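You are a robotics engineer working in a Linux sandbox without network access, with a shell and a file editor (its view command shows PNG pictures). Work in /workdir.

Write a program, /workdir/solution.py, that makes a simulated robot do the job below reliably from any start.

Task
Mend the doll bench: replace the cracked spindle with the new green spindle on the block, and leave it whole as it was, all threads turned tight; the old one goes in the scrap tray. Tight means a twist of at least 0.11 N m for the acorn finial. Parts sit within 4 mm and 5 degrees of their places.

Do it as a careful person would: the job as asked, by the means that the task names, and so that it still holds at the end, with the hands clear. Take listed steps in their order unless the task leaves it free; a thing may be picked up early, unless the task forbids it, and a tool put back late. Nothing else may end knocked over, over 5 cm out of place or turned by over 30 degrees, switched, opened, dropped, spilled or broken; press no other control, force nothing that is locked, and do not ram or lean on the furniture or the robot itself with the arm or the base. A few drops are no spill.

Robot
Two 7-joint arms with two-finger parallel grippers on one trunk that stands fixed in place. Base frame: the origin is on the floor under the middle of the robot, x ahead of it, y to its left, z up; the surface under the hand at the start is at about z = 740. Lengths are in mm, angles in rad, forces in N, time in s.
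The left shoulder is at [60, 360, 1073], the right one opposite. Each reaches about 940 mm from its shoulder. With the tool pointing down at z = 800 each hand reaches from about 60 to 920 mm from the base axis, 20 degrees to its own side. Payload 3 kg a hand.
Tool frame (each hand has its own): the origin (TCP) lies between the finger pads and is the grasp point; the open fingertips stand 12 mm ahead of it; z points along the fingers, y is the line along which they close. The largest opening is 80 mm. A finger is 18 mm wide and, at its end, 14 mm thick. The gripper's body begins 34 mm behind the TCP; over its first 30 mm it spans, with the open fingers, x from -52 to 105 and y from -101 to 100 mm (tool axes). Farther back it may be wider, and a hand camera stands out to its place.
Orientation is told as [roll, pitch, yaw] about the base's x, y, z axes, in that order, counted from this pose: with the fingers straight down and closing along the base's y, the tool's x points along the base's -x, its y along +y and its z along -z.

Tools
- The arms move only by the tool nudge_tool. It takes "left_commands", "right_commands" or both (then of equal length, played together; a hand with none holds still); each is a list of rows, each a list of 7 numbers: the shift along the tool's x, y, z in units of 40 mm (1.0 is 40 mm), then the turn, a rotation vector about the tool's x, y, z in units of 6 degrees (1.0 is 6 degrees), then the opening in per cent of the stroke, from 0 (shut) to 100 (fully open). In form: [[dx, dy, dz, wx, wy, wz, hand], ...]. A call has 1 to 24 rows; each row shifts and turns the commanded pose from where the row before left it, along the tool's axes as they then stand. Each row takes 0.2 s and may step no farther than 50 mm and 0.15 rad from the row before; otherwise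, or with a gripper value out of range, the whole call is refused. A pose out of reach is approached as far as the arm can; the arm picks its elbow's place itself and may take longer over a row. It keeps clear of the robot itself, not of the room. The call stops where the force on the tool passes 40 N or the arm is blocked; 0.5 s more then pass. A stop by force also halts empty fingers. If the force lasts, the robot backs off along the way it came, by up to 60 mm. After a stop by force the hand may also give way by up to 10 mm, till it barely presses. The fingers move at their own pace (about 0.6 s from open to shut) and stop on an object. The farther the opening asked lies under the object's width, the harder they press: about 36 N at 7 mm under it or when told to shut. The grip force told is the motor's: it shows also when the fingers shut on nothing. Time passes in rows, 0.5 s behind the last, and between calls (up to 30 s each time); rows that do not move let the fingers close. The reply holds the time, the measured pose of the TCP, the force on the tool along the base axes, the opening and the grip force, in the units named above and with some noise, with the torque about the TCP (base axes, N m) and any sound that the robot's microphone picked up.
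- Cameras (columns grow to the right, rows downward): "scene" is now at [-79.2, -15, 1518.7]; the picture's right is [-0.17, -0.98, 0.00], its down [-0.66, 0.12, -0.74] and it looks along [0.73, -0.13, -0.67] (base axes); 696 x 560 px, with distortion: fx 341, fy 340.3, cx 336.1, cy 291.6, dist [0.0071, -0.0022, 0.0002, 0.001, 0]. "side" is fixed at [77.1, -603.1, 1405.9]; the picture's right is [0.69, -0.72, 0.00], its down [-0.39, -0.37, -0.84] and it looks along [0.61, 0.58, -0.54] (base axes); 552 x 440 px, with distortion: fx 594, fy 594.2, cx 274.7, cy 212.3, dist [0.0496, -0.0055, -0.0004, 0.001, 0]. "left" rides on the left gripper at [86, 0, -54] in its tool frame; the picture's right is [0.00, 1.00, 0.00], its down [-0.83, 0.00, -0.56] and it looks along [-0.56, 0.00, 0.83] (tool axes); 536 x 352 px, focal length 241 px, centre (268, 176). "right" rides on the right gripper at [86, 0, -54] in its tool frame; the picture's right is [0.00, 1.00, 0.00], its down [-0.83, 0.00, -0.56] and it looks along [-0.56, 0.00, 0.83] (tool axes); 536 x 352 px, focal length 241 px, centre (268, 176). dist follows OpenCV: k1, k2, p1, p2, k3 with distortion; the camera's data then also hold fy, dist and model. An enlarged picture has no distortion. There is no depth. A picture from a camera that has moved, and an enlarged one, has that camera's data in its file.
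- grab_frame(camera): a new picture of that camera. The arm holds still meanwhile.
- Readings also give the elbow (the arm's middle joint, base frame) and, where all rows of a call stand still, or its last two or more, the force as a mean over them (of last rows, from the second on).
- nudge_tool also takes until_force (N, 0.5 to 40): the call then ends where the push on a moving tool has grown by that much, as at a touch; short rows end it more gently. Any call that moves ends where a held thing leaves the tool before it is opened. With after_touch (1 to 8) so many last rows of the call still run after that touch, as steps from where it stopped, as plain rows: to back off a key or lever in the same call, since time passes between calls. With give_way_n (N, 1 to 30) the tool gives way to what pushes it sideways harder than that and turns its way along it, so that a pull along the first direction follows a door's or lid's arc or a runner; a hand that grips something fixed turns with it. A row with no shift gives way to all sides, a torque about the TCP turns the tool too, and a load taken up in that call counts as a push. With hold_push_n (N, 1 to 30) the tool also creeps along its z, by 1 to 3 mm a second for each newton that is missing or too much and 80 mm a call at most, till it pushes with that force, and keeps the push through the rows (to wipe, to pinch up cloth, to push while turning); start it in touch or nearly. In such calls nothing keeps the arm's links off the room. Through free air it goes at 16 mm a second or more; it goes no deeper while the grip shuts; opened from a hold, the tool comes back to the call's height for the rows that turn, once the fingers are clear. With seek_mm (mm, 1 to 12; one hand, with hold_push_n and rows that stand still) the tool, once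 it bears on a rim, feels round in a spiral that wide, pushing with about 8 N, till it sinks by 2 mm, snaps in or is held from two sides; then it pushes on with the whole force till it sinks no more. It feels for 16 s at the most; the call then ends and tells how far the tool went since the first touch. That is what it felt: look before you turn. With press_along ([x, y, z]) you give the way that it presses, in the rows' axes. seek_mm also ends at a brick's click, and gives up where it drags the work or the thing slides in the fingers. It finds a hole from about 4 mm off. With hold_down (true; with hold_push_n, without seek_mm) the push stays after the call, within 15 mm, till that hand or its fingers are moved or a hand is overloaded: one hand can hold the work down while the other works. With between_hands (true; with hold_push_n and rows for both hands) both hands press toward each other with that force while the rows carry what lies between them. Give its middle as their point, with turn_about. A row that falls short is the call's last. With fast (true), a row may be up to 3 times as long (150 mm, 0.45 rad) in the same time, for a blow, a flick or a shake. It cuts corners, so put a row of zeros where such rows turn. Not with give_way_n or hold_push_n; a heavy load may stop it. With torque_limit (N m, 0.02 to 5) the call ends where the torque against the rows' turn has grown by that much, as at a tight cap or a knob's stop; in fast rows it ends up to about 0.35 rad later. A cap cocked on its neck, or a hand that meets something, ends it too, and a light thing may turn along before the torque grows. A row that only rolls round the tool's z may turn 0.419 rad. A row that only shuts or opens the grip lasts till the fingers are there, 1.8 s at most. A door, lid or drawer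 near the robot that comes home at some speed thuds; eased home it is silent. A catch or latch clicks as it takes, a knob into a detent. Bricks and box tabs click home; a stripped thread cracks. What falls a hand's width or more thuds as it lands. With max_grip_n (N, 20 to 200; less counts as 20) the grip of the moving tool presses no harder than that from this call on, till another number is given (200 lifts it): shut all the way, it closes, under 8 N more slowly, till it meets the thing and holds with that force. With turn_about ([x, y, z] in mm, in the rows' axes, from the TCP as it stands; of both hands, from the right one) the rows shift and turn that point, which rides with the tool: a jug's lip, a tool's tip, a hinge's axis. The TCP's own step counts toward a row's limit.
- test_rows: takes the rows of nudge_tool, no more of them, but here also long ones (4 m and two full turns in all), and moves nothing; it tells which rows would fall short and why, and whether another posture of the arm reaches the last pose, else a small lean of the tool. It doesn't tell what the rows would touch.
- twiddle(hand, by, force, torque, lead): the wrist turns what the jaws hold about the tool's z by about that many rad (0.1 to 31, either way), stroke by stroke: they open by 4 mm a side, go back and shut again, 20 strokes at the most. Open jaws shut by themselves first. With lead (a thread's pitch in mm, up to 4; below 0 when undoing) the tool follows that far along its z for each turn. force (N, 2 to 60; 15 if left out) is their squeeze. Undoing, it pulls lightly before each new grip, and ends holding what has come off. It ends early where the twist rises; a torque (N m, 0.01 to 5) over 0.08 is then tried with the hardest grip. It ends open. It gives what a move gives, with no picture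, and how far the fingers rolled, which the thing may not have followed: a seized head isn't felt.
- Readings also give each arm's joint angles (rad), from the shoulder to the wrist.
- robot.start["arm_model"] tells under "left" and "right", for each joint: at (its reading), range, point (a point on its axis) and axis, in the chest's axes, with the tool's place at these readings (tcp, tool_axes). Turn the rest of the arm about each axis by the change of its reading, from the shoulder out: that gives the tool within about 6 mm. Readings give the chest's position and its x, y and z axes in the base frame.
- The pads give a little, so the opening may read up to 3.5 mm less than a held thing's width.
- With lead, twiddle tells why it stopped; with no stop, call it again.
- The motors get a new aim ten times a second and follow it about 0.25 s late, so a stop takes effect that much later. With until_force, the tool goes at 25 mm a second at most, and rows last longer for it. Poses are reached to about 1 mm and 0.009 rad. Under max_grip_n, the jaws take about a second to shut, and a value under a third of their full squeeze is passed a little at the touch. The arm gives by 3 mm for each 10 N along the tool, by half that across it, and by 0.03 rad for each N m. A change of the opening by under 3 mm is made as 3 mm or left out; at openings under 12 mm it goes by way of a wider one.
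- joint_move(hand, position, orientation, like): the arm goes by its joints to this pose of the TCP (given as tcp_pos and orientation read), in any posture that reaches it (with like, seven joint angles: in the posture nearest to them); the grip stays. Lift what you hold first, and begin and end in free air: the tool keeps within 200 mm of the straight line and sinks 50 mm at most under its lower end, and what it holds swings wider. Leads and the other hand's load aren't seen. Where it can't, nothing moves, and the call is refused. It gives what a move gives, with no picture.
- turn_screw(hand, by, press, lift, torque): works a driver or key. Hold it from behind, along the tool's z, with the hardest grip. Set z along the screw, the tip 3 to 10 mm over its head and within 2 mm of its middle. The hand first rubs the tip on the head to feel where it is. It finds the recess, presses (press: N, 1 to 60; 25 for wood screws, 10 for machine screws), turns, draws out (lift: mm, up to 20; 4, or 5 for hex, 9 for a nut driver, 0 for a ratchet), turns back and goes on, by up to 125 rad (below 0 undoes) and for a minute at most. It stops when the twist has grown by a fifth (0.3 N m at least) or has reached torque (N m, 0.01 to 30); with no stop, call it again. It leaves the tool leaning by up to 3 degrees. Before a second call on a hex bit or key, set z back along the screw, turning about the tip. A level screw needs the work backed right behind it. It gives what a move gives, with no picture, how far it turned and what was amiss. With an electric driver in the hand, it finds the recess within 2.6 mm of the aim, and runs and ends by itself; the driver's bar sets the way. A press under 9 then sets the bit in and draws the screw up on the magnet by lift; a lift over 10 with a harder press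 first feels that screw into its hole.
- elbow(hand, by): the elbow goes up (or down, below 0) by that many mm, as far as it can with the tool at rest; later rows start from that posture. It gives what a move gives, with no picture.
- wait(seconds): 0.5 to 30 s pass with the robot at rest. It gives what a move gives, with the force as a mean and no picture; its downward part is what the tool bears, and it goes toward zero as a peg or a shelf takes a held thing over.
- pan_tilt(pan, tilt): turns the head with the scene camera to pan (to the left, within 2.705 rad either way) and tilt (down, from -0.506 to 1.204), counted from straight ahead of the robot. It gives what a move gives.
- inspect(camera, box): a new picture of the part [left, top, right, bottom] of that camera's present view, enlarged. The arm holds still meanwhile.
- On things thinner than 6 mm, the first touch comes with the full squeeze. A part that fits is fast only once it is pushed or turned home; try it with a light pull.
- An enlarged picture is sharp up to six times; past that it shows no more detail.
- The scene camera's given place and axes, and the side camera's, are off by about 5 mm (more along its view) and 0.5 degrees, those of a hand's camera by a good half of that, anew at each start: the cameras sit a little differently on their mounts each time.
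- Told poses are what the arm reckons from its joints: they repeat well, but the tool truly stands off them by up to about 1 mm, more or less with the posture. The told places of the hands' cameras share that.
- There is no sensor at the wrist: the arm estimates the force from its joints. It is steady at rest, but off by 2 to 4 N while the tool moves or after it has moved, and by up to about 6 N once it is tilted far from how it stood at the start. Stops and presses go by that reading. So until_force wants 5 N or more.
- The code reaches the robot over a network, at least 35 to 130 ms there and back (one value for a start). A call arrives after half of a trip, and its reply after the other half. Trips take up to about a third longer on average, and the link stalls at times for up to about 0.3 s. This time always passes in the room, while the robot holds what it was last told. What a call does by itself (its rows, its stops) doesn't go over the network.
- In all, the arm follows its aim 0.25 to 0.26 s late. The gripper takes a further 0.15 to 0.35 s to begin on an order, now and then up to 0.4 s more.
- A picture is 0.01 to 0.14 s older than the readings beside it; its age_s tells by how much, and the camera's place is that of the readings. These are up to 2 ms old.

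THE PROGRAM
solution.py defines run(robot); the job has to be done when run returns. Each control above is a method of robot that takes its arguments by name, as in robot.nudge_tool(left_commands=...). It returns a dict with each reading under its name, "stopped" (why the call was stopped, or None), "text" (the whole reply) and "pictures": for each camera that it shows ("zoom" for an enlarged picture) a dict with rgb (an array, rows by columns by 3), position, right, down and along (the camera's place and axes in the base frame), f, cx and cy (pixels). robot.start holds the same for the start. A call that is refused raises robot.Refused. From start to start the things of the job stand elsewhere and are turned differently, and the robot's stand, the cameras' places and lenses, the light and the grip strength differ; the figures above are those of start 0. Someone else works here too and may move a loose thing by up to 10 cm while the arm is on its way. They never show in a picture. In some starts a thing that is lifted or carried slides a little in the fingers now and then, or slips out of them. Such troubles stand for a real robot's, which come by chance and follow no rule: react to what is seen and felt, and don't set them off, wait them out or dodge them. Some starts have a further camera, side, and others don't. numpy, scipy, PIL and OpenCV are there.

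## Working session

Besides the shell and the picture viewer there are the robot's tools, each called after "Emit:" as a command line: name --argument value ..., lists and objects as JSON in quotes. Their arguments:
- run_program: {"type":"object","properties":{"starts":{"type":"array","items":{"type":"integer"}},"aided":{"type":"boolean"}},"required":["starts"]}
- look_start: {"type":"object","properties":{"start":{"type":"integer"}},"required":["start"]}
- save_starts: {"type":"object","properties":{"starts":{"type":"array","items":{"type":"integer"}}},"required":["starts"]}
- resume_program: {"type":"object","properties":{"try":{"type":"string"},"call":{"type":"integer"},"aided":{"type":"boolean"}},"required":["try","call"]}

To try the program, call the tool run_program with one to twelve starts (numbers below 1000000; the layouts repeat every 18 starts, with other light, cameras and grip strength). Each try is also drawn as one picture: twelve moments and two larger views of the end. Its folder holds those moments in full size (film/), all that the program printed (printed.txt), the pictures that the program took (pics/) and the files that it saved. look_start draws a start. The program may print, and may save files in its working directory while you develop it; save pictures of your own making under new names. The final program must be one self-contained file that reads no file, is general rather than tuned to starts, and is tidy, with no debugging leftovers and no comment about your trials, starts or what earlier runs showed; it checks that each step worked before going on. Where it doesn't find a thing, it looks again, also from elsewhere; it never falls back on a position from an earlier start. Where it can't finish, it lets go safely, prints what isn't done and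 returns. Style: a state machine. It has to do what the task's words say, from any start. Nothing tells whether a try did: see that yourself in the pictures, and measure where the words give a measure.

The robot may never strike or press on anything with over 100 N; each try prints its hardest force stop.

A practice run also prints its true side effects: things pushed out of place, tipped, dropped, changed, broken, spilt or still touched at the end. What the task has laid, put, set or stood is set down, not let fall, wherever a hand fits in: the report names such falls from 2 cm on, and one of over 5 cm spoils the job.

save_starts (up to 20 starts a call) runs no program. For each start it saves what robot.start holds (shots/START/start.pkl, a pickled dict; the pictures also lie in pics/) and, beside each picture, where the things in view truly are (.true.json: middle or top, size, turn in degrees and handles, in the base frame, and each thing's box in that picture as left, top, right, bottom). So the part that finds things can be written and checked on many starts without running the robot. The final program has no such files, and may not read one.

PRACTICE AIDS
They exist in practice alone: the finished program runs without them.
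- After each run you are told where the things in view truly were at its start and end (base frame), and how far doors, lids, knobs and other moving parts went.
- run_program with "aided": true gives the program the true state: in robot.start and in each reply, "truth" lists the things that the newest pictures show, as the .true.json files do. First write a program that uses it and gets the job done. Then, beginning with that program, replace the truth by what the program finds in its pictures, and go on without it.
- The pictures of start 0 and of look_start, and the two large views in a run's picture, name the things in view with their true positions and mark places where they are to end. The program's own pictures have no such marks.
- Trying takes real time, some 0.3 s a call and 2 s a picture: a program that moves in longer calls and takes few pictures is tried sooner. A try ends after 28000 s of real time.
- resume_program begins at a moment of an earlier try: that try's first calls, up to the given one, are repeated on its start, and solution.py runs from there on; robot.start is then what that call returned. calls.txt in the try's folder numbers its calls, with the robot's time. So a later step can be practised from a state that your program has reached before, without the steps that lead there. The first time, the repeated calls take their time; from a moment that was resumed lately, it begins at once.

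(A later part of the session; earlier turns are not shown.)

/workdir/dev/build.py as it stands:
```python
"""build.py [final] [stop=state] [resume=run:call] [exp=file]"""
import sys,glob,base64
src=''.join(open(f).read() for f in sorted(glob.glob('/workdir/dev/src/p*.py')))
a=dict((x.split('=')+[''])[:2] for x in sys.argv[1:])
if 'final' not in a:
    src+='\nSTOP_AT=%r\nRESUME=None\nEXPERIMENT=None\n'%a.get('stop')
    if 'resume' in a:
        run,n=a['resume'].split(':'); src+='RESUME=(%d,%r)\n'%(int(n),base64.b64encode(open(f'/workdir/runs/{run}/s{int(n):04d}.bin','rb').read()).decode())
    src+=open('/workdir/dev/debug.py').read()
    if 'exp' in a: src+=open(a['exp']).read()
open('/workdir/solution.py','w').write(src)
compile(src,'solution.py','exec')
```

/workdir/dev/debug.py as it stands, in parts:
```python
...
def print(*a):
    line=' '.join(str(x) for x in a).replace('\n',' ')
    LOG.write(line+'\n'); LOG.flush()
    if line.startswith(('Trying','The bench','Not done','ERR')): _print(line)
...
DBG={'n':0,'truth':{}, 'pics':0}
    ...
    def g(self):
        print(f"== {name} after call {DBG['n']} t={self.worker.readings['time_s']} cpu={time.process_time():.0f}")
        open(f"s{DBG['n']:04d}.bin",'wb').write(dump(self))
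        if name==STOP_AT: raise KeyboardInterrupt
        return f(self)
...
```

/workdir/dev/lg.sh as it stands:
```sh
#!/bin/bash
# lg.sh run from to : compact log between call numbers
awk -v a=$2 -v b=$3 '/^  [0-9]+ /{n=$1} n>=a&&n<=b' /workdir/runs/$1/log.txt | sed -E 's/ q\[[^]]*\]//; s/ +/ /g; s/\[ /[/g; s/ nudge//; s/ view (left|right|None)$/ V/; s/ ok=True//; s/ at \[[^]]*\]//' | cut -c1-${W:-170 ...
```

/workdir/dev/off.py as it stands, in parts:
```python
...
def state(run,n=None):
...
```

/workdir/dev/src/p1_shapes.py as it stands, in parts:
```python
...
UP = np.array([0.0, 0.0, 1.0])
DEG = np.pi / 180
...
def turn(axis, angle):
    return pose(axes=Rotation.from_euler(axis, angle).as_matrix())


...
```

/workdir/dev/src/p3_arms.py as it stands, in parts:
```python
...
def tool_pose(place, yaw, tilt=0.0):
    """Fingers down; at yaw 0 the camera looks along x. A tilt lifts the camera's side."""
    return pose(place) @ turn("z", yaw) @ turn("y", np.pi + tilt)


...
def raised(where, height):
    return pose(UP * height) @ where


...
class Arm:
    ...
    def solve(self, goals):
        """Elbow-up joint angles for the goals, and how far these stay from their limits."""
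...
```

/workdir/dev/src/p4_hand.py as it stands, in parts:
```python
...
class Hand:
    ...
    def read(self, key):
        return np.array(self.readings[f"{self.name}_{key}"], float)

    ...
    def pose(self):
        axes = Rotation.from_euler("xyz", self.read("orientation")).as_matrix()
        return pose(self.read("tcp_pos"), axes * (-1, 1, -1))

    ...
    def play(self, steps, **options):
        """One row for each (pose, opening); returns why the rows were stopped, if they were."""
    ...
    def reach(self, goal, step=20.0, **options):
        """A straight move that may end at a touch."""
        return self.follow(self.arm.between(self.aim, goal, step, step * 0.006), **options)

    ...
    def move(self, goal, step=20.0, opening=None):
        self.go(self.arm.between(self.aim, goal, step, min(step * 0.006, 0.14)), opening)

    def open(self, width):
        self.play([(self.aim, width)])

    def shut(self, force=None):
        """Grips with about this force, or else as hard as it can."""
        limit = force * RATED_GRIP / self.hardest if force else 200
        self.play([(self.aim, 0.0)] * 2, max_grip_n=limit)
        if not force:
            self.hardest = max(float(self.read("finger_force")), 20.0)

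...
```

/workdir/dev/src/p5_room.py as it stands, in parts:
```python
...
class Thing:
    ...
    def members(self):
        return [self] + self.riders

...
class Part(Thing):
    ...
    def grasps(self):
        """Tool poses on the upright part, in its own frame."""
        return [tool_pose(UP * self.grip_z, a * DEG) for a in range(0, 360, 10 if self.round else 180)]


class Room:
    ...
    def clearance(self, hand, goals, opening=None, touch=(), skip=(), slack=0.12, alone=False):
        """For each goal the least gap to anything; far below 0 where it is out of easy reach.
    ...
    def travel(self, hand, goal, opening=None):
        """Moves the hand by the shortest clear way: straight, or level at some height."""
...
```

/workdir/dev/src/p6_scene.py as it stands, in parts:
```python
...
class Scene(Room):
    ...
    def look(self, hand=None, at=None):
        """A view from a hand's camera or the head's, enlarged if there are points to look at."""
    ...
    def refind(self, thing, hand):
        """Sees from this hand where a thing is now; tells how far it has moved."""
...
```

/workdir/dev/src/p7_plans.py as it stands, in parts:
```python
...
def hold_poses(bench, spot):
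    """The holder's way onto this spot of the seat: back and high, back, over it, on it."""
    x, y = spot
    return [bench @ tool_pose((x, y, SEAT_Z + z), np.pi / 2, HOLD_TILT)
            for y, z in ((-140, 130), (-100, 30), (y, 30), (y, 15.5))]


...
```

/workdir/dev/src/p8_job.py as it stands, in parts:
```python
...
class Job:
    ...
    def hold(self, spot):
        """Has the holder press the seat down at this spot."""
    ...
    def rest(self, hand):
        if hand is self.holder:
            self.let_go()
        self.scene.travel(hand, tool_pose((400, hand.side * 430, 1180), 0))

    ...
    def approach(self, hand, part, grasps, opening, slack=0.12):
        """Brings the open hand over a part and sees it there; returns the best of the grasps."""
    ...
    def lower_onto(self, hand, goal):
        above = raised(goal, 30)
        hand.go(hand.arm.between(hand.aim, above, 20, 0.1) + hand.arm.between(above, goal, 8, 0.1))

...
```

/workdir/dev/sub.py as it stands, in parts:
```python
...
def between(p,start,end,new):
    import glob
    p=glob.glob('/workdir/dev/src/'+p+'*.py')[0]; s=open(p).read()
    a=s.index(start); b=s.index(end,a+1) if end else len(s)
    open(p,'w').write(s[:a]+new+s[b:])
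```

Emit:
run_program --starts '[1008,1009,1010,1011]' --aided true

```text
start 1008: the program ran to its end; ended at 376 s after 182 calls; force stops 0; side effects: none; picture: runs/027_start1008/film.png
truly, at the start (base frame, mm): doll bench seat middle [657.0, -183.0, 841.0], turned -39.0 degrees; green spindle middle [638.0, -126.0, 857.0], turned -39.0 degrees; green spindle middle [665.0, -147.0, 857.0], turned -39.0 degrees; green spindle middle [636.0, -427.0, 806.0], turned -113.0 degrees; green spindle middle [717.0, -190.0, 857.0], turned -39.0 degrees; spindle rail middle [678.0, -158.0, 907.0], turned -39.0 degrees; yellow crest board middle [678.0, -158.0, 933.0], turned -39.0 degrees; acorn finial middle [610.0, -103.0, 946.0], turned -39.0 degrees; acorn finial middle [746.0, -214.0, 946.0], turned -39.0 degrees; cracked spindle middle [691.0, -169.0, 857.0], turned -39.0 degrees; doll scrap top [668.0, 129.0, 744.0], turned -57.0 degrees; scrap tray middle [668.0, 129.0, 756.0], turned -57.0 degrees; block middle [625.0, -452.0, 752.0], turned -113.0 degrees; blue jar middle [675.0, 410.0, 755.0], turned -90.0 degrees; red jar middle [575.0, 420.0, 755.0], turned -90.0 degrees
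truly, at the end (base frame, mm): doll bench seat middle [639.0, -184.0, 841.0], turned -160.0 degrees; green spindle middle [698.0, -196.0, 857.0], turned -160.0 degrees; green spindle middle [666.0, -209.0, 857.0], turned -160.0 degrees; green spindle middle [636.0, -427.0, 806.0], turned -113.0 degrees; green spindle middle [602.0, -232.0, 857.0], turned -160.0 degrees; spindle rail middle [659.0, -579.0, 746.0], turned -180.0 degrees; yellow crest board middle [778.0, -460.0, 760.0], turned -150.0 degrees; acorn finial middle [760.0, -379.0, 756.0], turned 108.0 degrees; acorn finial middle [539.0, -359.0, 756.0], turned 153.0 degrees; cracked spindle middle [669.0, 128.0, 750.0], turned -144.0 degrees; doll scrap top [667.0, 131.0, 744.0], turned -57.0 degrees; scrap tray middle [667.0, 131.0, 756.0], turned -57.0 degrees; leaflet middle [915.0, -72.0, 873.0], turned -95.0 degrees; blue jar middle [675.0, 410.0, 755.0], turned -90.0 degrees; flask middle [776.0, 407.0, 751.0], turned -82.0 degrees; red jar middle [575.0, 420.0, 755.0], turned -90.0 degrees
Trying to fit the new spindle, the rail, the crest board and the finials: the left hand was stopped: out of reach.
Trying to fit the new spindle, the rail, the crest board and the finials: the left hand was stopped: out of reach.

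start 1009: the program ran to its end; ended at 350 s after 155 calls; force stops 0; side effects: none; picture: runs/027_start1009/film.png
truly, at the start (base frame, mm): doll bench seat middle [570.0, -192.0, 841.0], turned -81.0 degrees; green spindle middle [593.0, -137.0, 857.0], turned -81.0 degrees; green spindle middle [599.0, -170.0, 857.0], turned -81.0 degrees; green spindle middle [658.0, -365.0, 806.0], turned -80.0 degrees; green spindle middle [610.0, -238.0, 857.0], turned -81.0 degrees; spindle rail middle [602.0, -187.0, 907.0], turned -81.0 degrees; yellow crest board middle [602.0, -187.0, 933.0], turned -81.0 degrees; acorn finial middle [588.0, -100.0, 946.0], turned -81.0 degrees; acorn finial middle [616.0, -274.0, 946.0], turned -81.0 degrees; cracked spindle middle [604.0, -204.0, 857.0], turned -81.0 degrees; doll scrap top [738.0, -115.0, 744.0], turned -91.0 degrees; scrap tray middle [738.0, -115.0, 756.0], turned -91.0 degrees
truly, at the end (base frame, mm): doll bench seat middle [549.0, -193.0, 841.0], turned -169.0 degrees; green spindle middle [605.0, -216.0, 857.0], turned -169.0 degrees; green spindle middle [572.0, -222.0, 857.0], turned -169.0 degrees; green spindle middle [658.0, -365.0, 806.0], turned -80.0 degrees; green spindle middle [505.0, -235.0, 857.0], turned -169.0 degrees; spindle rail middle [740.0, -500.0, 746.0], turned -150.0 degrees; yellow crest board middle [580.0, -442.0, 760.0], turned -90.0 degrees; acorn finial middle [762.0, -379.0, 756.0], turned 122.0 degrees; acorn finial middle [500.0, -419.0, 756.0], turned 132.0 degrees; cracked spindle middle [539.0, -228.0, 857.0], turned -169.0 degrees; doll scrap top [738.0, -115.0, 744.0], turned -91.0 degrees; block middle [662.0, -393.0, 752.0], turned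 -80.0 degrees; scrap tray middle [738.0, -115.0, 756.0], turned -91.0 degrees; leaflet middle [973.0, -130.0, 873.0], turned -91.0 degrees
Trying to pull out the cracked spindle: the left hand was stopped: out of reach.
Trying to pull out the cracked spindle: the left hand was stopped: out of reach.

start 1010: the program ran to its end; ended at 392 s after 187 calls; force stops 0; side effects: none; picture: runs/027_start1010/film.png
truly, at the start (base frame, mm): doll bench seat middle [665.0, -176.0, 841.0], turned -53.0 degrees; green spindle middle [660.0, -116.0, 857.0], turned -53.0 degrees; green spindle middle [681.0, -143.0, 857.0], turned -53.0 degrees; green spindle middle [609.0, -466.0, 806.0], turned -54.0 degrees; green spindle middle [722.0, -197.0, 857.0], turned -53.0 degrees; spindle rail middle [691.0, -156.0, 907.0], turned -53.0 degrees; yellow crest board middle [691.0, -156.0, 933.0], turned -53.0 degrees; acorn finial middle [638.0, -86.0, 946.0], turned -53.0 degrees; acorn finial middle [744.0, -226.0, 946.0], turned -53.0 degrees; cracked spindle middle [701.0, -170.0, 857.0], turned -53.0 degrees; doll scrap top [657.0, 92.0, 744.0], turned -79.0 degrees; block middle [625.0, -489.0, 752.0], turned -54.0 degrees; scrap tray middle [657.0, 92.0, 756.0], turned -79.0 degrees; flask middle [676.0, 357.0, 751.0], turned -82.0 degrees; blue jar middle [575.0, 360.0, 755.0], turned -90.0 degrees
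truly, at the end (base frame, mm): doll bench seat middle [645.0, -198.0, 841.0], turned -180.0 degrees; green spindle middle [696.0, -231.0, 857.0], turned -180.0 degrees; green spindle middle [662.0, -231.0, 857.0], turned -180.0 degrees; green spindle middle [609.0, -466.0, 806.0], turned -54.0 degrees; green spindle middle [594.0, -231.0, 857.0], turned -180.0 degrees; spindle rail middle [719.0, -579.0, 746.0], turned -150.0 degrees; yellow crest board middle [539.0, -339.0, 760.0], turned -150.0 degrees; acorn finial middle [702.0, -399.0, 756.0], turned 127.0 degrees; acorn finial middle [460.0, -178.0, 756.0], turned 131.0 degrees; cracked spindle middle [657.0, 91.0, 750.0], turned -173.0 degrees; doll scrap top [658.0, 90.0, 744.0], turned -79.0 degrees; scrap tray middle [658.0, 90.0, 756.0], turned -79.0 degrees; flask middle [676.0, 357.0, 751.0], turned -82.0 degrees; blue jar middle [575.0, 360.0, 755.0], turned -90.0 degrees; red jar middle [475.0, 370.0, 755.0], turned -90.0 degrees; kit box inner wall middle [550.0, 461.0, 741.0], turned to -0.0 degrees (shut 90.0, open 0.0)
truly, parts that move: kit box left front ear turns from 90 (shut) to 0 (open) degrees: -0 at the start, -0 to -0 on the way, -0 at the end; kit box inner wall turns from 90 (shut) to 0 (open) degrees: -0 at the start, -0 to -0 on the way, -0 at the end
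Trying to fit the new spindle, the rail, the crest board and the finials: the left hand was stopped: out of reach.
Trying to fit the new spindle, the rail, the crest board and the finials: the left hand was stopped: out of reach.

start 1011: the program ran to its end; ended at 348 s after 163 calls; force stops 0; side effects: doll seat is still touched; picture: runs/027_start1011/film.png
truly, at the start (base frame, mm): doll bench seat middle [677.0, -32.0, 841.0], turned -133.0 degrees; green spindle middle [736.0, -17.0, 857.0], turned -133.0 degrees; green spindle middle [712.0, -42.0, 857.0], turned -133.0 degrees; green spindle middle [682.0, -189.0, 806.0], turned -95.0 degrees; green spindle middle [665.0, -91.0, 857.0], turned -133.0 degrees; spindle rail middle [700.0, -55.0, 907.0], turned -133.0 degrees; yellow crest board middle [700.0, -54.0, 933.0], turned -133.0 degrees; acorn finial middle [761.0, 9.0, 946.0], turned -133.0 degrees; acorn finial middle [640.0, -118.0, 946.0], turned -133.0 degrees; cracked spindle middle [689.0, -67.0, 857.0], turned -133.0 degrees; doll scrap top [691.0, 202.0, 744.0], turned -129.0 degrees; block middle [680.0, -217.0, 752.0], turned -95.0 degrees
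truly, at the end (base frame, mm): doll bench seat middle [617.0, -34.0, 841.0], turned -159.0 degrees; green spindle middle [677.0, -46.0, 857.0], turned -159.0 degrees; green spindle middle [645.0, -58.0, 857.0], turned -159.0 degrees; green spindle middle [682.0, -189.0, 806.0], turned -95.0 degrees; green spindle middle [581.0, -82.0, 857.0], turned -159.0 degrees; spindle rail middle [660.0, -460.0, 746.0], turned -150.0 degrees; yellow crest board middle [719.0, -340.0, 760.0], turned -150.0 degrees; acorn finial middle [580.0, -220.0, 756.0], turned 97.0 degrees; acorn finial middle [560.0, -300.0, 756.0], turned 161.0 degrees; cracked spindle middle [613.0, -70.0, 858.0], turned -158.0 degrees; doll scrap top [691.0, 202.0, 744.0], turned -129.0 degrees; block middle [680.0, -217.0, 752.0], turned -95.0 degrees; scrap tray middle [691.0, 202.0, 756.0], turned -129.0 degrees; leaflet middle [915.0, 10.0, 873.0], turned -93.0 degrees
Trying to pull out the cracked spindle: the cracked spindle is no longer held.
Trying to pull out the cracked spindle: the cracked spindle is no longer held.
```

```bash
cd /workdir; cat > dev/sum.sh <<'E'
#!/bin/bash
# sum.sh prefix : key lines of each run
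for d in /workdir/runs/$1_*; do echo "--- $(basename $d) $(grep '^==' $d/log.txt | tail -1) grip $(grep -oE ' g[0-9]+' $d/log.txt | tr -d ' g' | sort -n | tail -1) pull $(awk '/^== pull/{p=1} /^== scrap/{p=0} p' $d/log.txt | grep -oE 'F\[[^]]*\]' | sed -E 's/.*,//; s/]//' | sort -n | head -1)"
awk '/^  [0-9]+ /{n=$1} /ODD|Trying|ERR T|height|Not done|ok=False|sound|heard/{print n":"$0}' $d/log.txt | sed -E 's/ +/ /g; s/([0-9]\.[0-9])[0-9]+/\1/g; s/ q\[[^]]*\]//' | cut -c1-${W:-200}; done
E
chmod +x dev/sum.sh; dev/sum.sh 027
```

```text
--- 027_start1008 == build after call 181 t=374.4 cpu=11 grip 24 pull -10.6
179:Trying to fit the new spindle, the rail, the crest board and the finials: the left hand was stopped: out of reach.
182:Trying to fit the new spindle, the rail, the crest board and the finials: the left hand was stopped: out of reach.
--- 027_start1009 == pull after call 153 t=347.4 cpu=11 grip 36 pull 0.7
151:Trying to pull out the cracked spindle: the left hand was stopped: out of reach.
155:Trying to pull out the cracked spindle: the left hand was stopped: out of reach.
--- 027_start1010 == build after call 186 t=390.8 cpu=10 grip 35 pull -8.7
184:Trying to fit the new spindle, the rail, the crest board and the finials: the left hand was stopped: out of reach.
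187:Trying to fit the new spindle, the rail, the crest board and the finials: the left hand was stopped: out of reach.
--- 027_start1011 == pull after call 161 t=346.3 cpu=10 grip 27 pull -11.6
160: ODD cracked spindle held=True believed [612. -69. 881.] truth cracked spin [613,-70,858] -158/0
160:Trying to pull out the cracked spindle: the cracked spindle is no longer held.
163:Trying to pull out the cracked spindle: the cracked spindle is no longer held.
```

```bash
cd /workdir; grep -E "^  (17[7-9]) " runs/027_start1008/log.txt | cut -c1-520; echo;  grep -E "^  (149|150|151) " runs/027_start1009/log.txt | cut -c1-520; echo; grep -E "^  (18[2-4]) " runs/027_start1010/log.txt | cut -c1-520; echo; W=200 dev/lg.sh 027_start1011 148 163
```

```text
  177 nudge r t368 n2 [687.4,100.7,837.8] e[0.4,-0.7,0.0] y-56.7 t26.9 F[-0.6,1.1,0.5] Tz0.02 w23.5 g0.0 q[0.49,1.08,0.09,1.0,0.44,1.12,1.31]  
  178 view right
  179 nudge l t372 n14 [542.0,76.2,1028.7] e[-34.0,89.5,38.7] y-55.9 t-33.6 F[-1.8,0.3,0.1] Tz-0.22 w79.6 g0.0 q[0.7,-0.06,-0.15,2.42,0.76,0.32,-1.1]  ['left hand out of reach,approached as far as the arm can: row 11 (row 11: the arm would meet the other arm; short by 25.0 mm and 0.07 rad)']

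  149 nudge l t342 n4 [573.6,-159.6,832.3] e[-1.7,-0.4,-13.5] y-80.0 t-64.1 F[0.1,1.9,2.0] Tz-0.05 w23.9 g0.0 q[2.84,-1.62,-2.03,1.66,-1.52,0.0,-0.16]  
  150 nudge l t343 n3 [575.6,-159.6,846.2] e[0.3,-0.4,0.4] y-79.5 t-65.2 F[-0.7,2.3,1.4] Tz-0.04 w23.9 g0.1 q[2.84,-1.6,-2.03,1.66,-1.54,-0.02,-0.1]  
  151 nudge l t344 n5 [556.4,-187.7,846.0] e[5.9,10.8,1.0] y-79.4 t-64.1 F[-0.2,4.3,3.8] Tz0.0 w23.9 g0.2 q[2.86,-1.72,-1.92,1.62,-1.81,0.12,0.07]  ['left hand out of reach,approached as far as the arm can: row 4 (row 4: joint 1,2 at its end (1 is at the shoulder); short by 13.0 mm and 0.0 rad)']

  182 nudge r t382 n6 [653.3,115.2,837.1] e[-0.1,0.3,-0.0] y-259.6 t14.2 F[-0.3,1.6,-0.9] Tz-0.12 w24.0 g0.1 q[0.6,1.1,0.24,0.94,-0.44,1.28,-0.87]  
  183 view right
  184 nudge l t386 n20 [645.6,-16.6,1125.0] e[0.1,-0.0,135.0] y-90.2 t-42.0 F[-0.3,-0.9,-0.6] Tz0.14 w80.1 g0.0 q[0.51,0.28,-0.08,1.7,0.84,0.99,-1.56]  ['left hand out of reach,approached as far as the arm can: row 16 (row 16: the arm would meet the other arm; short by 20.0 mm and 0.0 rad)']

 148 l t327 n5 [619.3,-38.0,845.1] e[0.2,-0.2,0.1] y-69.0 t-63.7 F[1.6,2.6,1.8] Tz-0.39 w24.4 g0.0 
 149 l t328 n5 [619.5,-38.0,830.5] e[0.4,-0.2,0.0] y-69.0 t-63.8 F[0.9,2.7,2.2] Tz-0.17 w24.4 g0.1 
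 150 l t329 n3 [621.4,-39.4,829.2] e[2.3,-1.6,-1.3] y-69.0 t-64.9 F[1.1,3.6,25.9] Tz-0.27 w24.4 g0.0 
 151 r t334 n18 [612.2,-69.0,954.8] e[-0.6,0.1,0.8] y50.9 t0.1 F[-0.8,-1.3,1.3] Tz-0.08 w24.1 g0.0 
 152 V
 track bench s0.78 n178 moved [0.28 0.54 0. ] -0.06 ERR [0.09 -0.51] 0.07
 153 r t336 n7 [612.6,-69.5,893.0] e[-0.2,0.2,1.0] y50.9 t0.0 F[0.0,-0.3,0.8] Tz-0.06 w24.1 g0.2 
 154 r t337 n2 [612.2,-70.2,892.0] e[-0.6,-0.5,0.0] y50.9 t0.2 F[-0.3,-3.3,0.4] Tz0.09 w9.9 g27.1 
 155 r t338 n3 [612.3,-70.3,892.1] e[-0.5,-0.6,-2.9] y50.9 t0.2 F[0.1,-2.2,-6.8] Tz0.06 w9.9 g26.9 
holder [621.7 -39.4 829.2] [1.3 2.3 28.5]
 156 r t340 n3 [612.6,-69.6,895.1] e[-0.2,0.1,-2.9] y50.9 t0.1 F[0.6,-1.8,-10.2] Tz-0.16 w9.7 g27.5 
holder [621.8 -39.4 829.2] [1.5 2.1 28.7]
 157 r t341 n3 [612.1,-69.9,898.2] e[-0.7,-0.2,-2.8] y50.9 t0.1 F[-0.1,-2.1,-11.6] Tz-0.05 w9.4 g27.0 
holder [621.8 -39.4 829.2] [1.4 2.2 28.8]
 158 r t342 n3 [612.6,-69.2,905.9] e[-0.2,0.5,1.9] y50.9 t0.1 F[-1.7,-2.0,-8.2] Tz-0.08 w9.0 g27.1 
holder [621.7 -39.4 829.2] [1.5 2.3 29.1]
 159 r t345 n8 [611.9,-70.0,916.1] e[-0.9,-0.3,0.1] y50.9 t0.1 F[0.0,-1.1,-11.3] Tz0.0 w5.5 g27.0 
holder [621.8 -39.4 829.2] [1.4 2.3 28.7]
 160 V
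 ODD cracked spindle held=True believed [612. -69. 881.] truth cracked spin [613,-70,858] -158/0
Trying to pull out the cracked spindle: the cracked spindle is no longer held.
 161 r t346 n7 [612.2,-69.9,936.9] e[0.3,0.1,-29.2] y50.9 t-0.1 F[-0.6,0.2,1.5] Tz-0.17 w0.0 g20.2 stopped in row 3 (right hand): the held thing left the tool; the commanded pose is now the measured o
== pull after call 161 t=346.3 cpu=10
 162 r t348 n2 [613.2,-69.4,953.8] e[0.4,0.3,-0.2] y50.9 t0.0 F[0.1,0.4,1.7] Tz-0.04 w23.9 g0.1 
 163 V
Trying to pull out the cracked spindle: the cracked spindle is no longer held.
```

```bash
cd /workdir; ls runs/027_start1011/s*.bin | tr '\n' ' '; grep -E "^  [0-9]+ nudge l" runs/027_start1009/log.txt | sed -E 's/ e\[[^]]*\]//; s/ F\[.*g[0-9.]+ / /' | cut -c1-130 | head -20; cat > dev/x2.py <<'E'
def EXPERIMENT(job):
    hand=job.worker; sc=job.scene; B=lambda: job.bench.pose
    def fz(): return float(hand.read('wrist_force')[2])
    def zs(tag):
        sc.look(hand); print('EXP',tag,[(t['name'][:5],t['centre'][2],t['tilt']) for t in DBG['last'] if 'spindle' in t['name'] and 'rail' not in t['name'] or 'seat' in t['name']])
    part=sc.spindles[1]
    # widths along the spindle
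    sc.refind(job.bench,hand)
    best=None
    for tilt in (50,56):
        for az in (0,10,-10,20,-20):
            g=B()@tool_pose((-17,12,99),-np.pi/2+az*DEG,-tilt*DEG); c=sc.clearance(hand,[g],20,touch=job.bench.members(),alone=True)[0]; print('EXP room',tilt,az,round(c,1))
    job.rest(job.holder)
    def at(z,d,tilt=50): return B()@tool_pose((-17,d,63+z),-np.pi/2,-tilt*DEG)
    sc.travel(hand,at(110,60),20); sc.refind(job.bench,hand); hand.move(at(70,30),10)
    W=[]
    for z in np.arange(62,24,-2.5):
        hand.move(at(z,12),8,20); hand.shut(); W.append((float(z),hand.width)); hand.open(20)
    print('EXP corner',W)
    hand.move(at(70,30),10); hand.move(at(130,70),20)
    job.hold(job.plan.pull_spot)
    g=job.approach(hand,part,part.grasps(),24); g=raised(part.pose@g,-10)
    for tag,roll in (('plain',0),('roll',4)):
        job.lower_onto(hand,g); hand.shut(); r=g@turn('x',roll*DEG); F=[]
        def go(T,**k):
            step=np.linalg.inv(hand.aim)@T
            return hand.play([(T,0.0)],**k)
        for d in np.arange(0,15,2):
            go(raised(r,d)); F.append((round(hand.pose[2,3]-g[2,3],1),fz(),hand.width))
        print('EXP',tag,F); hand.play([(g@pose((0,0,-14)),24)]*3); hand.move(raised(g,70)); zs(tag)
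    for lim in (14,17,20,23):
        job.lower_onto(hand,g); hand.shut(); stop=hand.reach(raised(g,18),5,until_force=lim); print('EXP until',lim,bool(stop),fz(),hand.pose[2,3]-g[2,3]); hand.open(24)
    hand.move(raised(g,70)); zs('until')
    c=sc.cracked; g=job.approach(hand,c,c.grasps(),24); g=raised(c.pose@g,-10)
    for i in range(2):
        job.lower_onto(hand,g); hand.shut(); stop=hand.play([(raised(g,18),0.0)]); print('EXP tug',stop,fz(),hand.width,hand.pose[2,3]-g[2,3]); zs('tug')
        if hand.width>10.2: break
        hand.open(24)
E
python3 dev/build.py resume=027_start1011:144 exp=dev/x2.py; grep "^==" runs/027_start1011/log.txt
```

```text
runs/027_start1011/s0000.bin runs/027_start1011/s0005.bin runs/027_start1011/s0014.bin runs/027_start1011/s0026.bin runs/027_start1011/s0076.bin runs/027_start1011/s0117.bin runs/027_start1011/s0131.bin runs/027_start1011/s0145.bin runs/027_start1011/s0161.bin   1 nudge l t2 n7 [519.8,250.3,1199.9] y-0.0 t0.1 q[0.31,-0.28,-0.06,2.04,-0.02,1.38,0.25]  
  6 nudge l t11 n7 [399.6,430.2,1179.9] y0.0 t0.0 q[0.16,-0.71,-0.28,2.41,-0.18,1.42,-0.02]  
  29 nudge l t55 n15 [559.5,-80.5,944.6] y-79.8 t-63.9 q[2.61,-1.14,-1.86,2.21,0.11,-0.15,-1.4]  
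  31 nudge l t56 n5 [566.0,-120.2,844.7] y-79.8 t-64.0 q[2.79,-1.38,-1.99,2.02,0.02,-0.21,-1.49]  
  32 nudge l t59 n4 [573.5,-159.2,845.4] y-79.8 t-64.0 q[2.86,-1.56,-2.05,1.67,-1.51,-0.03,-0.1]  
  33 nudge l t61 n5 [573.0,-159.2,830.3] y-79.7 t-64.0 q[2.86,-1.59,-2.06,1.65,-1.51,-0.04,-0.12]  
  34 nudge l t62 n3 [574.6,-159.0,829.8] y-79.7 t-65.0 q[2.86,-1.61,-2.06,1.65,-1.5,-0.05,-0.15]  
  149 nudge l t342 n4 [573.6,-159.6,832.3] y-80.0 t-64.1 q[2.84,-1.62,-2.03,1.66,-1.52,0.0,-0.16]  
  150 nudge l t343 n3 [575.6,-159.6,846.2] y-79.5 t-65.2 q[2.84,-1.6,-2.03,1.66,-1.54,-0.02,-0.1]  
  151 nudge l t344 n5 [556.4,-187.7,846.0] y-79.4 t-64.1 q[2.86,-1.72,-1.92,1.62,-1.81,0.12,0.07]  ['left hand out of reach,approa
  154 nudge l t349 n4 [556.9,-187.3,861.7] y-79.4 t-64.1 q[2.86,-1.67,-1.92,1.64,-1.79,0.11,0.09]  
  155 nudge l t350 n3 [553.3,-191.5,854.3] y-79.4 t-64.1 q[2.86,-1.72,-1.9,1.63,-1.83,0.14,0.09]  ['left hand out of reach,approac
== survey after call 0 t=0.0 cpu=0
== study after call 5 t=2.4 cpu=4
== turn_bench after call 14 t=22.1 cpu=5
== take_apart after call 26 t=39.9 cpu=6
== take_apart after call 76 t=170.3 cpu=7
== take_apart after call 117 t=275.5 cpu=8
== take_apart after call 131 t=298.4 cpu=9
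== take_apart after call 145 t=322.1 cpu=9
== pull after call 145 t=322.1 cpu=9
== pull after call 161 t=346.3 cpu=10Traceback (most recent call last):
  File "/workdir/dev/build.py", line 8, in <module>
    run,n=a['resume'].split(':'); src+='RESUME=(%d,%r)\n'%(int(n),base64.b64encode(open(f'/workdir/runs/{run}/s{int(n):04d}.bin','rb').read()).decode())
                                                                                   ~~~~^^^^^^^^^^^^^^^^^^^^^^^^^^^^^^^^^^^^^^^^^^^^^^^
FileNotFoundError: [Errno 2] No such file or directory: '/workdir/runs/027_start1011/s0144.bin'
```

```bash
cd /workdir; for r in 027_start1008 027_start1010 027_start1011 020_start13 020_start0 019_start8; do echo $r; grep -E "^  [0-9]+ nudge l .*t-6[345]" runs/$r/log.txt | sed -E 's/ e\[[^]]*\]//; s/ F\[.*g[0-9.]+ / /' | cut -c1-130 | awk 'NR==1||NR==4||NR==10'; done; python3 - <<'E'
exec(open('/workdir/dev/off.py').read())
job=state('027_start1009',151 if 0 else None)
h=job.holder; print(h.arm.limits.T)
for p in hold_poses(job.bench.pose,job.plan.thread_spot)+hold_poses(job.bench.pose,job.plan.pull_spot)[2:]:
    print(p[:3,3],*h.arm.solve(p[None]))
path=h.arm.between(tool_pose((400,430,1180),0),hold_poses(job.bench.pose,job.plan.thread_spot)[0],42,0.14)
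q,s=h.arm.solve(np.array(path)); print(np.c_[q,s])
E
python3 dev/build.py resume=027_start1011:145 exp=dev/x2.py
```

```text
027_start1008
  27 nudge l t49 n16 [630.9,-72.5,944.4] y-70.4 t-63.7 q[1.14,0.6,-0.65,1.91,2.08,0.85,-2.21]  
  31 nudge l t53 n4 [657.7,-147.4,845.6] y-70.5 t-63.9 q[1.1,0.96,-0.57,1.57,2.26,0.83,-2.2]  
  150 nudge l t325 n5 [641.7,-189.6,829.6] y-69.7 t-64.1 q[1.09,1.0,-0.49,1.47,2.31,0.73,-2.22]  
027_start1010
  28 nudge l t50 n17 [676.0,-91.2,945.4] y-90.3 t-64.1 q[0.76,0.73,-0.36,1.58,1.67,1.08,-2.13]  
  32 nudge l t55 n5 [676.1,-171.1,830.6] y-90.2 t-64.0 q[0.77,1.06,-0.27,1.26,1.78,0.97,-2.15]  
  153 nudge l t337 n5 [645.3,-204.3,830.6] y-90.2 t-64.1 q[0.78,1.03,-0.19,1.29,1.77,0.88,-2.18]  
027_start1011
  27 nudge l t44 n13 [607.2,79.6,945.4] y-69.8 t-64.1 q[1.32,0.53,-1.06,2.24,2.03,1.16,-2.31]  
  31 nudge l t50 n5 [634.4,4.0,831.0] y-69.8 t-64.1 q[1.17,0.87,-0.8,1.99,2.3,1.17,-2.34]  
  150 nudge l t329 n3 [621.4,-39.4,829.2] y-69.0 t-64.9 q[1.21,0.87,-0.75,1.96,2.37,1.09,-2.35]  
020_start13
  28 nudge l t55 n16 [695.6,94.1,945.1] y-100.4 t-64.1 q[0.52,0.72,-0.48,1.61,1.44,1.5,-2.28]  
  32 nudge l t60 n5 [681.1,15.4,830.4] y-100.3 t-64.1 q[0.58,0.93,-0.39,1.52,1.58,1.36,-2.36]  
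  169 nudge l t342 n5 [647.2,-14.0,830.1] y-99.2 t-64.3 q[0.61,0.85,-0.32,1.65,1.61,1.27,-2.4]  
020_start0
  26 nudge l t50 n16 [628.9,-71.8,944.7] y-70.0 t-63.9 q[1.26,0.64,-0.78,1.92,2.14,0.91,-2.18]  
  30 nudge l t54 n2 [656.4,-147.2,845.3] y-70.0 t-64.0 q[1.16,0.99,-0.65,1.58,2.31,0.87,-2.16]  
019_start8
[[-2.86 -1.73 -2.86  0.1  -2.86 -0.58 -3.65]
 [ 2.86  1.73  2.86  3.04  2.86  3.12  2.08]]
[559.26 -81.9  945.  ] [[ 0.63  0.39  0.    2.05  1.9   0.71 -2.39]] [0.96]
[ 566.61 -121.22  845.  ] [[ 0.67  0.67  0.    1.87  2.05  0.73 -2.54]] [0.81]
[ 573.95 -160.54  845.  ] [[ 0.72  0.74  0.    1.74  2.05  0.68 -2.49]] [0.81]
[ 573.95 -160.54  830.5 ] [[ 0.72  0.77  0.    1.73  2.06  0.69 -2.51]] [0.8]
[ 550.53 -198.49  845.  ] [[ 0.79  0.76  0.    1.7   2.11  0.63 -2.5 ]] [0.75]
[ 550.53 -198.49  830.5 ] [[ 0.79  0.79  0.    1.68  2.13  0.64 -2.52]] [0.73]
[[-0.1  -0.71  0.    2.5   0.02  1.27 -0.21  0.53]
 [-0.01 -0.73  0.    2.58  0.04  1.13 -0.22  0.46]
 [ 0.09 -0.72  0.    2.64  0.06  0.99 -0.24  0.39]
 [ 0.17 -0.69  0.    2.69  0.09  0.83 -0.28  0.34]
 [ 0.26 -0.63  0.    2.73  0.15  0.66 -0.34  0.31]
 [ 0.34 -0.55  0.    2.75  0.25  0.49 -0.45  0.29]
 [ 0.43 -0.44  0.    2.74  0.44  0.33 -0.64  0.3 ]
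 [ 0.54 -0.32  0.    2.68  0.78  0.21 -0.98  0.36]
 [ 0.62 -0.18  0.    2.56  1.24  0.19 -1.45  0.47]
 [ 0.64 -0.06  0.    2.44  1.59  0.25 -1.84  0.59]
 [ 0.64  0.05  0.    2.34  1.78  0.35 -2.09  0.69]
 [ 0.64  0.16  0.    2.25  1.87  0.47 -2.24  0.78]
 [ 0.63  0.27  0.    2.16  1.9   0.59 -2.34  0.88]
 [ 0.63  0.39  0.    2.05  1.9   0.71 -2.39  0.96]]
```

Emit:
resume_program --try "runs/027_start1011" --call 145 --aided true

```text
start 1011: the program ran to its end; ended at 322 s after 1 calls; force stops 0; side effects: doll seat is still touched; picture: runs/028_start1011/film.png
truly, at the start (base frame, mm): doll bench seat middle [677.0, -32.0, 841.0], turned -133.0 degrees; green spindle middle [736.0, -17.0, 857.0], turned -133.0 degrees; green spindle middle [712.0, -42.0, 857.0], turned -133.0 degrees; green spindle middle [682.0, -189.0, 806.0], turned -95.0 degrees; green spindle middle [665.0, -91.0, 857.0], turned -133.0 degrees; spindle rail middle [700.0, -55.0, 907.0], turned -133.0 degrees; yellow crest board middle [700.0, -54.0, 933.0], turned -133.0 degrees; acorn finial middle [761.0, 9.0, 946.0], turned -133.0 degrees; acorn finial middle [640.0, -118.0, 946.0], turned -133.0 degrees; cracked spindle middle [689.0, -67.0, 857.0], turned -133.0 degrees; doll scrap top [691.0, 202.0, 744.0], turned -129.0 degrees; block middle [680.0, -217.0, 752.0], turned -95.0 degrees
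truly, at the end (base frame, mm): doll bench seat middle [617.0, -34.0, 841.0], turned -159.0 degrees; green spindle middle [677.0, -46.0, 857.0], turned -159.0 degrees; green spindle middle [645.0, -58.0, 857.0], turned -159.0 degrees; green spindle middle [682.0, -189.0, 806.0], turned -95.0 degrees; green spindle middle [581.0, -82.0, 857.0], turned -159.0 degrees; spindle rail middle [660.0, -460.0, 746.0], turned -150.0 degrees; yellow crest board middle [719.0, -340.0, 760.0], turned -150.0 degrees; acorn finial middle [580.0, -220.0, 756.0], turned 97.0 degrees; acorn finial middle [560.0, -300.0, 756.0], turned 161.0 degrees; cracked spindle middle [613.0, -70.0, 857.0], turned -159.0 degrees; doll scrap top [691.0, 202.0, 744.0], turned -129.0 degrees; scrap tray middle [691.0, 202.0, 756.0], turned -129.0 degrees; block middle [680.0, -217.0, 752.0], turned -95.0 degrees; leaflet middle [915.0, 10.0, 873.0], turned -93.0 degrees
ERR Traceback (most recent call last):   File "solution.py", line 1801, in run     if EXPERIMENT: EXPERIMENT(job)                    ~~~~~~~~~~^^^^^   File "solution.py", line 1813, in EXPERIMENT     sc.refind(job.bench,hand)     ~~~~~~~~~^^^^^^^^^^^^^^^^   File "solution.py", line 925, in refind     raise Setback(f"the {thing.name} isn't where it was") <run_path>.Setback: the bench isn't where it was
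```

```bash
cd /workdir; grep -E "EXP|ERR T|Trying" runs/028_start1011/log.txt | sed 's/np.float64//g' | cut -c1-700
```

```text
ERR Traceback (most recent call last):   File "solution.py", line 1801, in run     if EXPERIMENT: EXPERIMENT(job)                    ~~~~~~~~~~^^^^^   File "solution.py", line 1813, in EXPERIMENT     sc.refind(job.bench,hand)     ~~~~~~~~~^^^^^^^^^^^^^^^^   File "solution.py", line 925, in refind     raise Setback(f"the {thing.name} isn't where it was") <run_path>.Setback: the bench isn't where it was 
```

```bash
cd /workdir; python3 - <<'E'
s=open('dev/x2.py').read()
s=s.replace("    sc.refind(job.bench,hand)\n    best=None\n","")
s=s.replace("sc.travel(hand,at(110,60),20); sc.refind(job.bench,hand);","sc.travel(hand,raised(part.pose@tool_pose(UP*89,-np.pi/2-0.5),70),20); sc.refind(job.bench,hand); sc.travel(hand,at(110,60),20);")
open('dev/x2.py','w').write(s)
E
python3 dev/build.py resume=027_start1011:145 exp=dev/x2.py
```

```text
(no output)
```

Emit:
resume_program --try "runs/027_start1011" --call 145 --aided true

```text
start 1011: the program ran to its end; ended at 497 s after 129 calls; force stops 0; side effects: doll seat is still touched; picture: runs/029_start1011/film.png
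truly, at the start (base frame, mm): doll bench seat middle [677.0, -32.0, 841.0], turned -133.0 degrees; green spindle middle [736.0, -17.0, 857.0], turned -133.0 degrees; green spindle middle [712.0, -42.0, 857.0], turned -133.0 degrees; green spindle middle [682.0, -189.0, 806.0], turned -95.0 degrees; green spindle middle [665.0, -91.0, 857.0], turned -133.0 degrees; spindle rail middle [700.0, -55.0, 907.0], turned -133.0 degrees; yellow crest board middle [700.0, -54.0, 933.0], turned -133.0 degrees; acorn finial middle [761.0, 9.0, 946.0], turned -133.0 degrees; acorn finial middle [640.0, -118.0, 946.0], turned -133.0 degrees; cracked spindle middle [689.0, -67.0, 857.0], turned -133.0 degrees; doll scrap top [691.0, 202.0, 744.0], turned -129.0 degrees; block middle [680.0, -217.0, 752.0], turned -95.0 degrees
truly, at the end (base frame, mm): doll bench seat middle [610.0, -16.0, 841.0], turned -155.0 degrees; green spindle middle [669.0, -24.0, 857.0], turned -155.0 degrees; green spindle middle [637.0, -40.0, 863.0], turned -153.0 degrees; green spindle middle [674.0, -161.0, 806.0], turned -90.0 degrees; green spindle middle [577.0, -67.0, 857.0], turned -155.0 degrees; spindle rail middle [660.0, -460.0, 746.0], turned -150.0 degrees; yellow crest board middle [719.0, -340.0, 760.0], turned -150.0 degrees; acorn finial middle [580.0, -220.0, 756.0], turned 97.0 degrees; acorn finial middle [560.0, -300.0, 756.0], turned 161.0 degrees; cracked spindle middle [607.0, -53.0, 858.0], turned -153.0 degrees; doll scrap top [691.0, 202.0, 744.0], turned -129.0 degrees; block middle [676.0, -189.0, 752.0], turned -86.0 degrees; scrap tray middle [691.0, 202.0, 756.0], turned -129.0 degrees; leaflet middle [915.0, 10.0, 873.0], turned -93.0 degrees
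```

```bash
cd /workdir; grep -E "EXP|ERR T|Trying" runs/029_start1011/log.txt | sed 's/np.float64//g' | cut -c1-700
```

```text
EXP room 50 0 -6.0
EXP room 50 10 6.9
EXP room 50 -10 -9.6
EXP room 50 20 -3.5
EXP room 50 -20 -5.9
EXP room 56 0 -3.0
EXP room 56 10 8.2
EXP room 56 -10 -6.6
EXP room 56 20 -0.1
EXP room 56 -20 -3.2
EXP corner [(62.0, 10.5), (59.5, 10.5), (57.0, 10.3), (54.5, 10.1), (52.0, 9.7), (49.5, 9.4), (47.0, 0.0), (44.5, 0.0), (42.0, 0.0), (39.5, 0.0), (37.0, 0.0), (34.5, 0.0), (32.0, 0.0), (29.5, 0.0), (27.0, 0.0), (24.5, 0.0)]
EXP plain [((0.0), 6.0, 10.5), ((0.0), -1.0, 10.5), ((0.2), -6.6, 10.5), ((1.2), -9.3, 10.5), ((4.0), -9.6, 10.3), ((5.8), -9.0, 10.3), ((8.1), -8.9, 10.1), ((9.8), -9.6, 10.1)]
EXP plain [('doll ', 841.0, 0), ('green', 857.0, 0), ('green', 859.0, 1), ('green', 806.0, 0), ('green', 857.0, 0), ('crack', 857.0, 0)]
EXP roll [((-0.9), 2.2, 10.7), ((-0.8), -0.9, 10.7), ((-0.8), -4.4, 10.7), ((-0.6), -8.4, 10.7), ((0.5), -10.8, 10.7), ((2.2), -12.0, 10.7), ((4.0), -11.2, 10.7), ((9.6), -2.3, 10.7)]
EXP roll [('doll ', 841.0, 0), ('green', 857.0, 0), ('green', 864.0, 0), ('green', 806.0, 0), ('green', 857.0, 0), ('crack', 857.0, 0)]
EXP until 14 False 1.5 16.700000000000045
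EXP until 17 False -8.5 14.299999999999955
EXP until 20 False -9.5 6.399999999999977
EXP until 23 False -9.8 6.2000000000000455
EXP until [('doll ', 841.0, 0), ('green', 857.0, 0), ('green', 863.0, 3), ('green', 806.0, 0), ('green', 857.0, 0), ('crack', 857.0, 0)]
EXP tug None -8.8 9.9 17.100000000000023
EXP tug [('doll ', 841.0, 0), ('green', 857.0, 0), ('green', 863.0, 3), ('green', 806.0, 0), ('green', 857.0, 0), ('crack', 858.0, 1)]
EXP tug None -9.8 10.1 17.299999999999955
EXP tug [('doll ', 841.0, 0), ('green', 857.0, 0), ('green', 863.0, 3), ('green', 806.0, 0), ('green', 857.0, 0), ('crack', 858.0, 1)]
```

```bash
cd /workdir; grep -E "track|ODD|stopped" runs/029_start1011/log.txt | cut -c1-190; cat > dev/x2.py <<'E'
def EXPERIMENT(job):
    hand=job.worker; sc=job.scene; B=lambda: job.bench.pose
    def fz(): return float(hand.read('wrist_force')[2])
    def zs(tag):
        sc.look(hand); print('EXP',tag,[(t['name'][:5],t['centre'],t['tilt']) for t in DBG['last'] if 'cracked' in t['name'] or 'seat' in t['name']])
    def series(tag,r,ds):
        F=[]
        for d in ds:
            hand.play([(raised(r,d),0.0)]); F.append(f"{hand.pose[2,3]-r[2,3]:.1f}:{fz()}/{hand.width}")
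        print('EXP',tag,' '.join(F),'grip',hand.read('finger_force'))
    c=sc.cracked
    job.hold(job.plan.pull_spot)
    g0=job.approach(hand,c,c.grasps(),24); g=raised(c.pose@g0,3)
    up=np.sign((g[:3,1]@B()[:3,1]))      # roll that lifts the palm's end at the front
    for roll in (0,3,6,9):
        job.lower_onto(hand,g); hand.shut()
        r=g@pose((0,0,3.5))@turn('x',up*roll*DEG)@pose((0,0,-3.5))
        hand.play([(r,0.0)]*2); print('EXP rolled',roll,hand.read('wrist_force'),hand.read('wrist_torque'),hand.width)
        series(f'push roll {roll}',r,-np.arange(2,15,2.0)); hand.open(24); hand.play([(raised(g,-10)@turn('x',up*roll*DEG/2),24),(g,24),(raised(g,30),24)]); hand.go([raised(g,60)]); zs(roll); sc.refind(job.bench,hand)
    job.hold(job.plan.thread_spot); sc.refind(job.bench,hand)
    def at(z,d,tilt=54): return B()@pose((17,0,63+z))@turn('z',10*DEG)@tool_pose((0,d,0),-np.pi/2,-tilt*DEG)
    print('EXP room',sc.clearance(hand,[at(z,d) for z,d in ((110,50),(70,30),(50,11),(28,11))],20,touch=job.bench.members()))
    sc.travel(hand,at(110,50),20); hand.move(at(70,30),10)
    for d in (11,8):
        W=[]
        for z in np.arange(54,27,-2.0):
            hand.move(at(z,d),8,20); hand.shut(); W.append(f"{z:.0f}:{hand.width}"); hand.open(20)
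        print('EXP corner',d,' '.join(W))
    hand.move(at(70,30),10); hand.move(at(130,70),20); zs('end')
E
python3 dev/build.py resume=027_start1011:145 exp=dev/x2.py
```

```text
    track bench ok=True s0.97 n256 at [628.3  -63.57 740.  ] moved [0.58 0.36 0.  ] -0.18 ERR [ 0.39 -0.69] -0.06
    ODD bench held=False believed [617. -33. 841.] truth doll bench s [610,-16,841] -155/0
    ODD cracked spindle held=False believed [612. -70. 857.] truth cracked spin [608,-53,857] -155/0
    ODD block held=False believed [ 678. -220.  752.] truth block [676,-189,752] -86/0
    ODD new spindle held=False believed [ 682. -189.  806.] truth green spindl [674,-161,806] -90/0
    track bench ok=True s0.73 n387 at [622.51 -45.73 740.  ] moved [ -0.91 -18.74   0.  ] 4.08 ERR [ 0.77 -0.18] -0.14
    track bench ok=True s0.74 n144 at [622.63 -45.14 740.  ] moved [-0.35 -0.48  0.  ] 0.18 ERR [ 0.41 -0.67] 0.03
    track bench ok=True s0.78 n176 at [622.61 -45.24 740.  ] moved [0.06 0.08 0.  ] 0.07 ERR [ 0.47 -0.58] 0.10
```

Emit:
resume_program --try "runs/027_start1011" --call 145 --aided true

```text
start 1011: the program ran to its end; ended at 383 s after 55 calls; force stops 0; side effects: doll seat is still touched; doll cracked is still touched; picture: runs/030_start1011/film.png
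truly, at the start (base frame, mm): doll bench seat middle [677.0, -32.0, 841.0], turned -133.0 degrees; green spindle middle [736.0, -17.0, 857.0], turned -133.0 degrees; green spindle middle [712.0, -42.0, 857.0], turned -133.0 degrees; green spindle middle [682.0, -189.0, 806.0], turned -95.0 degrees; green spindle middle [665.0, -91.0, 857.0], turned -133.0 degrees; spindle rail middle [700.0, -55.0, 907.0], turned -133.0 degrees; yellow crest board middle [700.0, -54.0, 933.0], turned -133.0 degrees; acorn finial middle [761.0, 9.0, 946.0], turned -133.0 degrees; acorn finial middle [640.0, -118.0, 946.0], turned -133.0 degrees; cracked spindle middle [689.0, -67.0, 857.0], turned -133.0 degrees; doll scrap top [691.0, 202.0, 744.0], turned -129.0 degrees; block middle [680.0, -217.0, 752.0], turned -95.0 degrees
truly, at the end (base frame, mm): doll bench seat middle [617.0, -34.0, 841.0], turned -159.0 degrees; green spindle middle [677.0, -46.0, 857.0], turned -159.0 degrees; green spindle middle [645.0, -58.0, 857.0], turned -159.0 degrees; green spindle middle [682.0, -189.0, 806.0], turned -95.0 degrees; green spindle middle [581.0, -82.0, 857.0], turned -159.0 degrees; spindle rail middle [660.0, -460.0, 746.0], turned -150.0 degrees; yellow crest board middle [719.0, -340.0, 760.0], turned -150.0 degrees; acorn finial middle [580.0, -220.0, 756.0], turned 97.0 degrees; acorn finial middle [560.0, -300.0, 756.0], turned 161.0 degrees; cracked spindle middle [614.0, -68.0, 857.0], turned -158.0 degrees; doll scrap top [691.0, 202.0, 744.0], turned -129.0 degrees; block middle [680.0, -217.0, 752.0], turned -95.0 degrees; scrap tray middle [691.0, 202.0, 756.0], turned -129.0 degrees; leaflet middle [915.0, 10.0, 873.0], turned -93.0 degrees
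```

```bash
cd /workdir; grep -E "EXP|ERR T|Trying" runs/030_start1011/log.txt | sed 's/np.float64//g' | cut -c1-700
```

```text
EXP rolled 0 [ 1.1 -1.5  1. ] [ 0.08 -0.08  0.04] 9.7
EXP push roll 0 -0.4:3.8/9.7 -0.4:7.5/9.7 -0.6:10.6/9.7 -0.7:14.9/9.7 -1.8:15.7/9.9 -3.4:17.1/9.9 -5.5:17.3/10.1 grip 26.9
EXP 0 [('doll ', [617.0, -34.0, 841.0], 0), ('crack', [614.0, -70.0, 857.0], 1)]
EXP rolled 3 [ 2.6 -3.4  2.4] [-0.12 -0.44 -0.08] 9.7
EXP push roll 3 0.3:7.4/9.7 0.3:11.3/9.7 0.3:15.1/9.7 -0.2:17.6/9.9 -0.5:19.9/9.9 -0.5:24.4/9.9 -0.7:28.2/9.9 grip 27.0
EXP 3 [('doll ', [617.0, -34.0, 841.0], 0), ('crack', [614.0, -69.0, 857.0], 2)]
EXP rolled 6 [ 1.9 -3.8  1.7] [-0.23 -0.54 -0.07] 10.1
EXP push roll 6 0.5:5.7/10.1 0.5:9.8/10.1 0.4:12.9/10.1 0.0:15.7/10.3 -0.5:17.6/10.3 -0.5:23.0/10.3 -0.5:27.1/10.3 grip 26.8
EXP 6 [('doll ', [617.0, -34.0, 841.0], 0), ('crack', [615.0, -70.0, 857.0], 2)]
```

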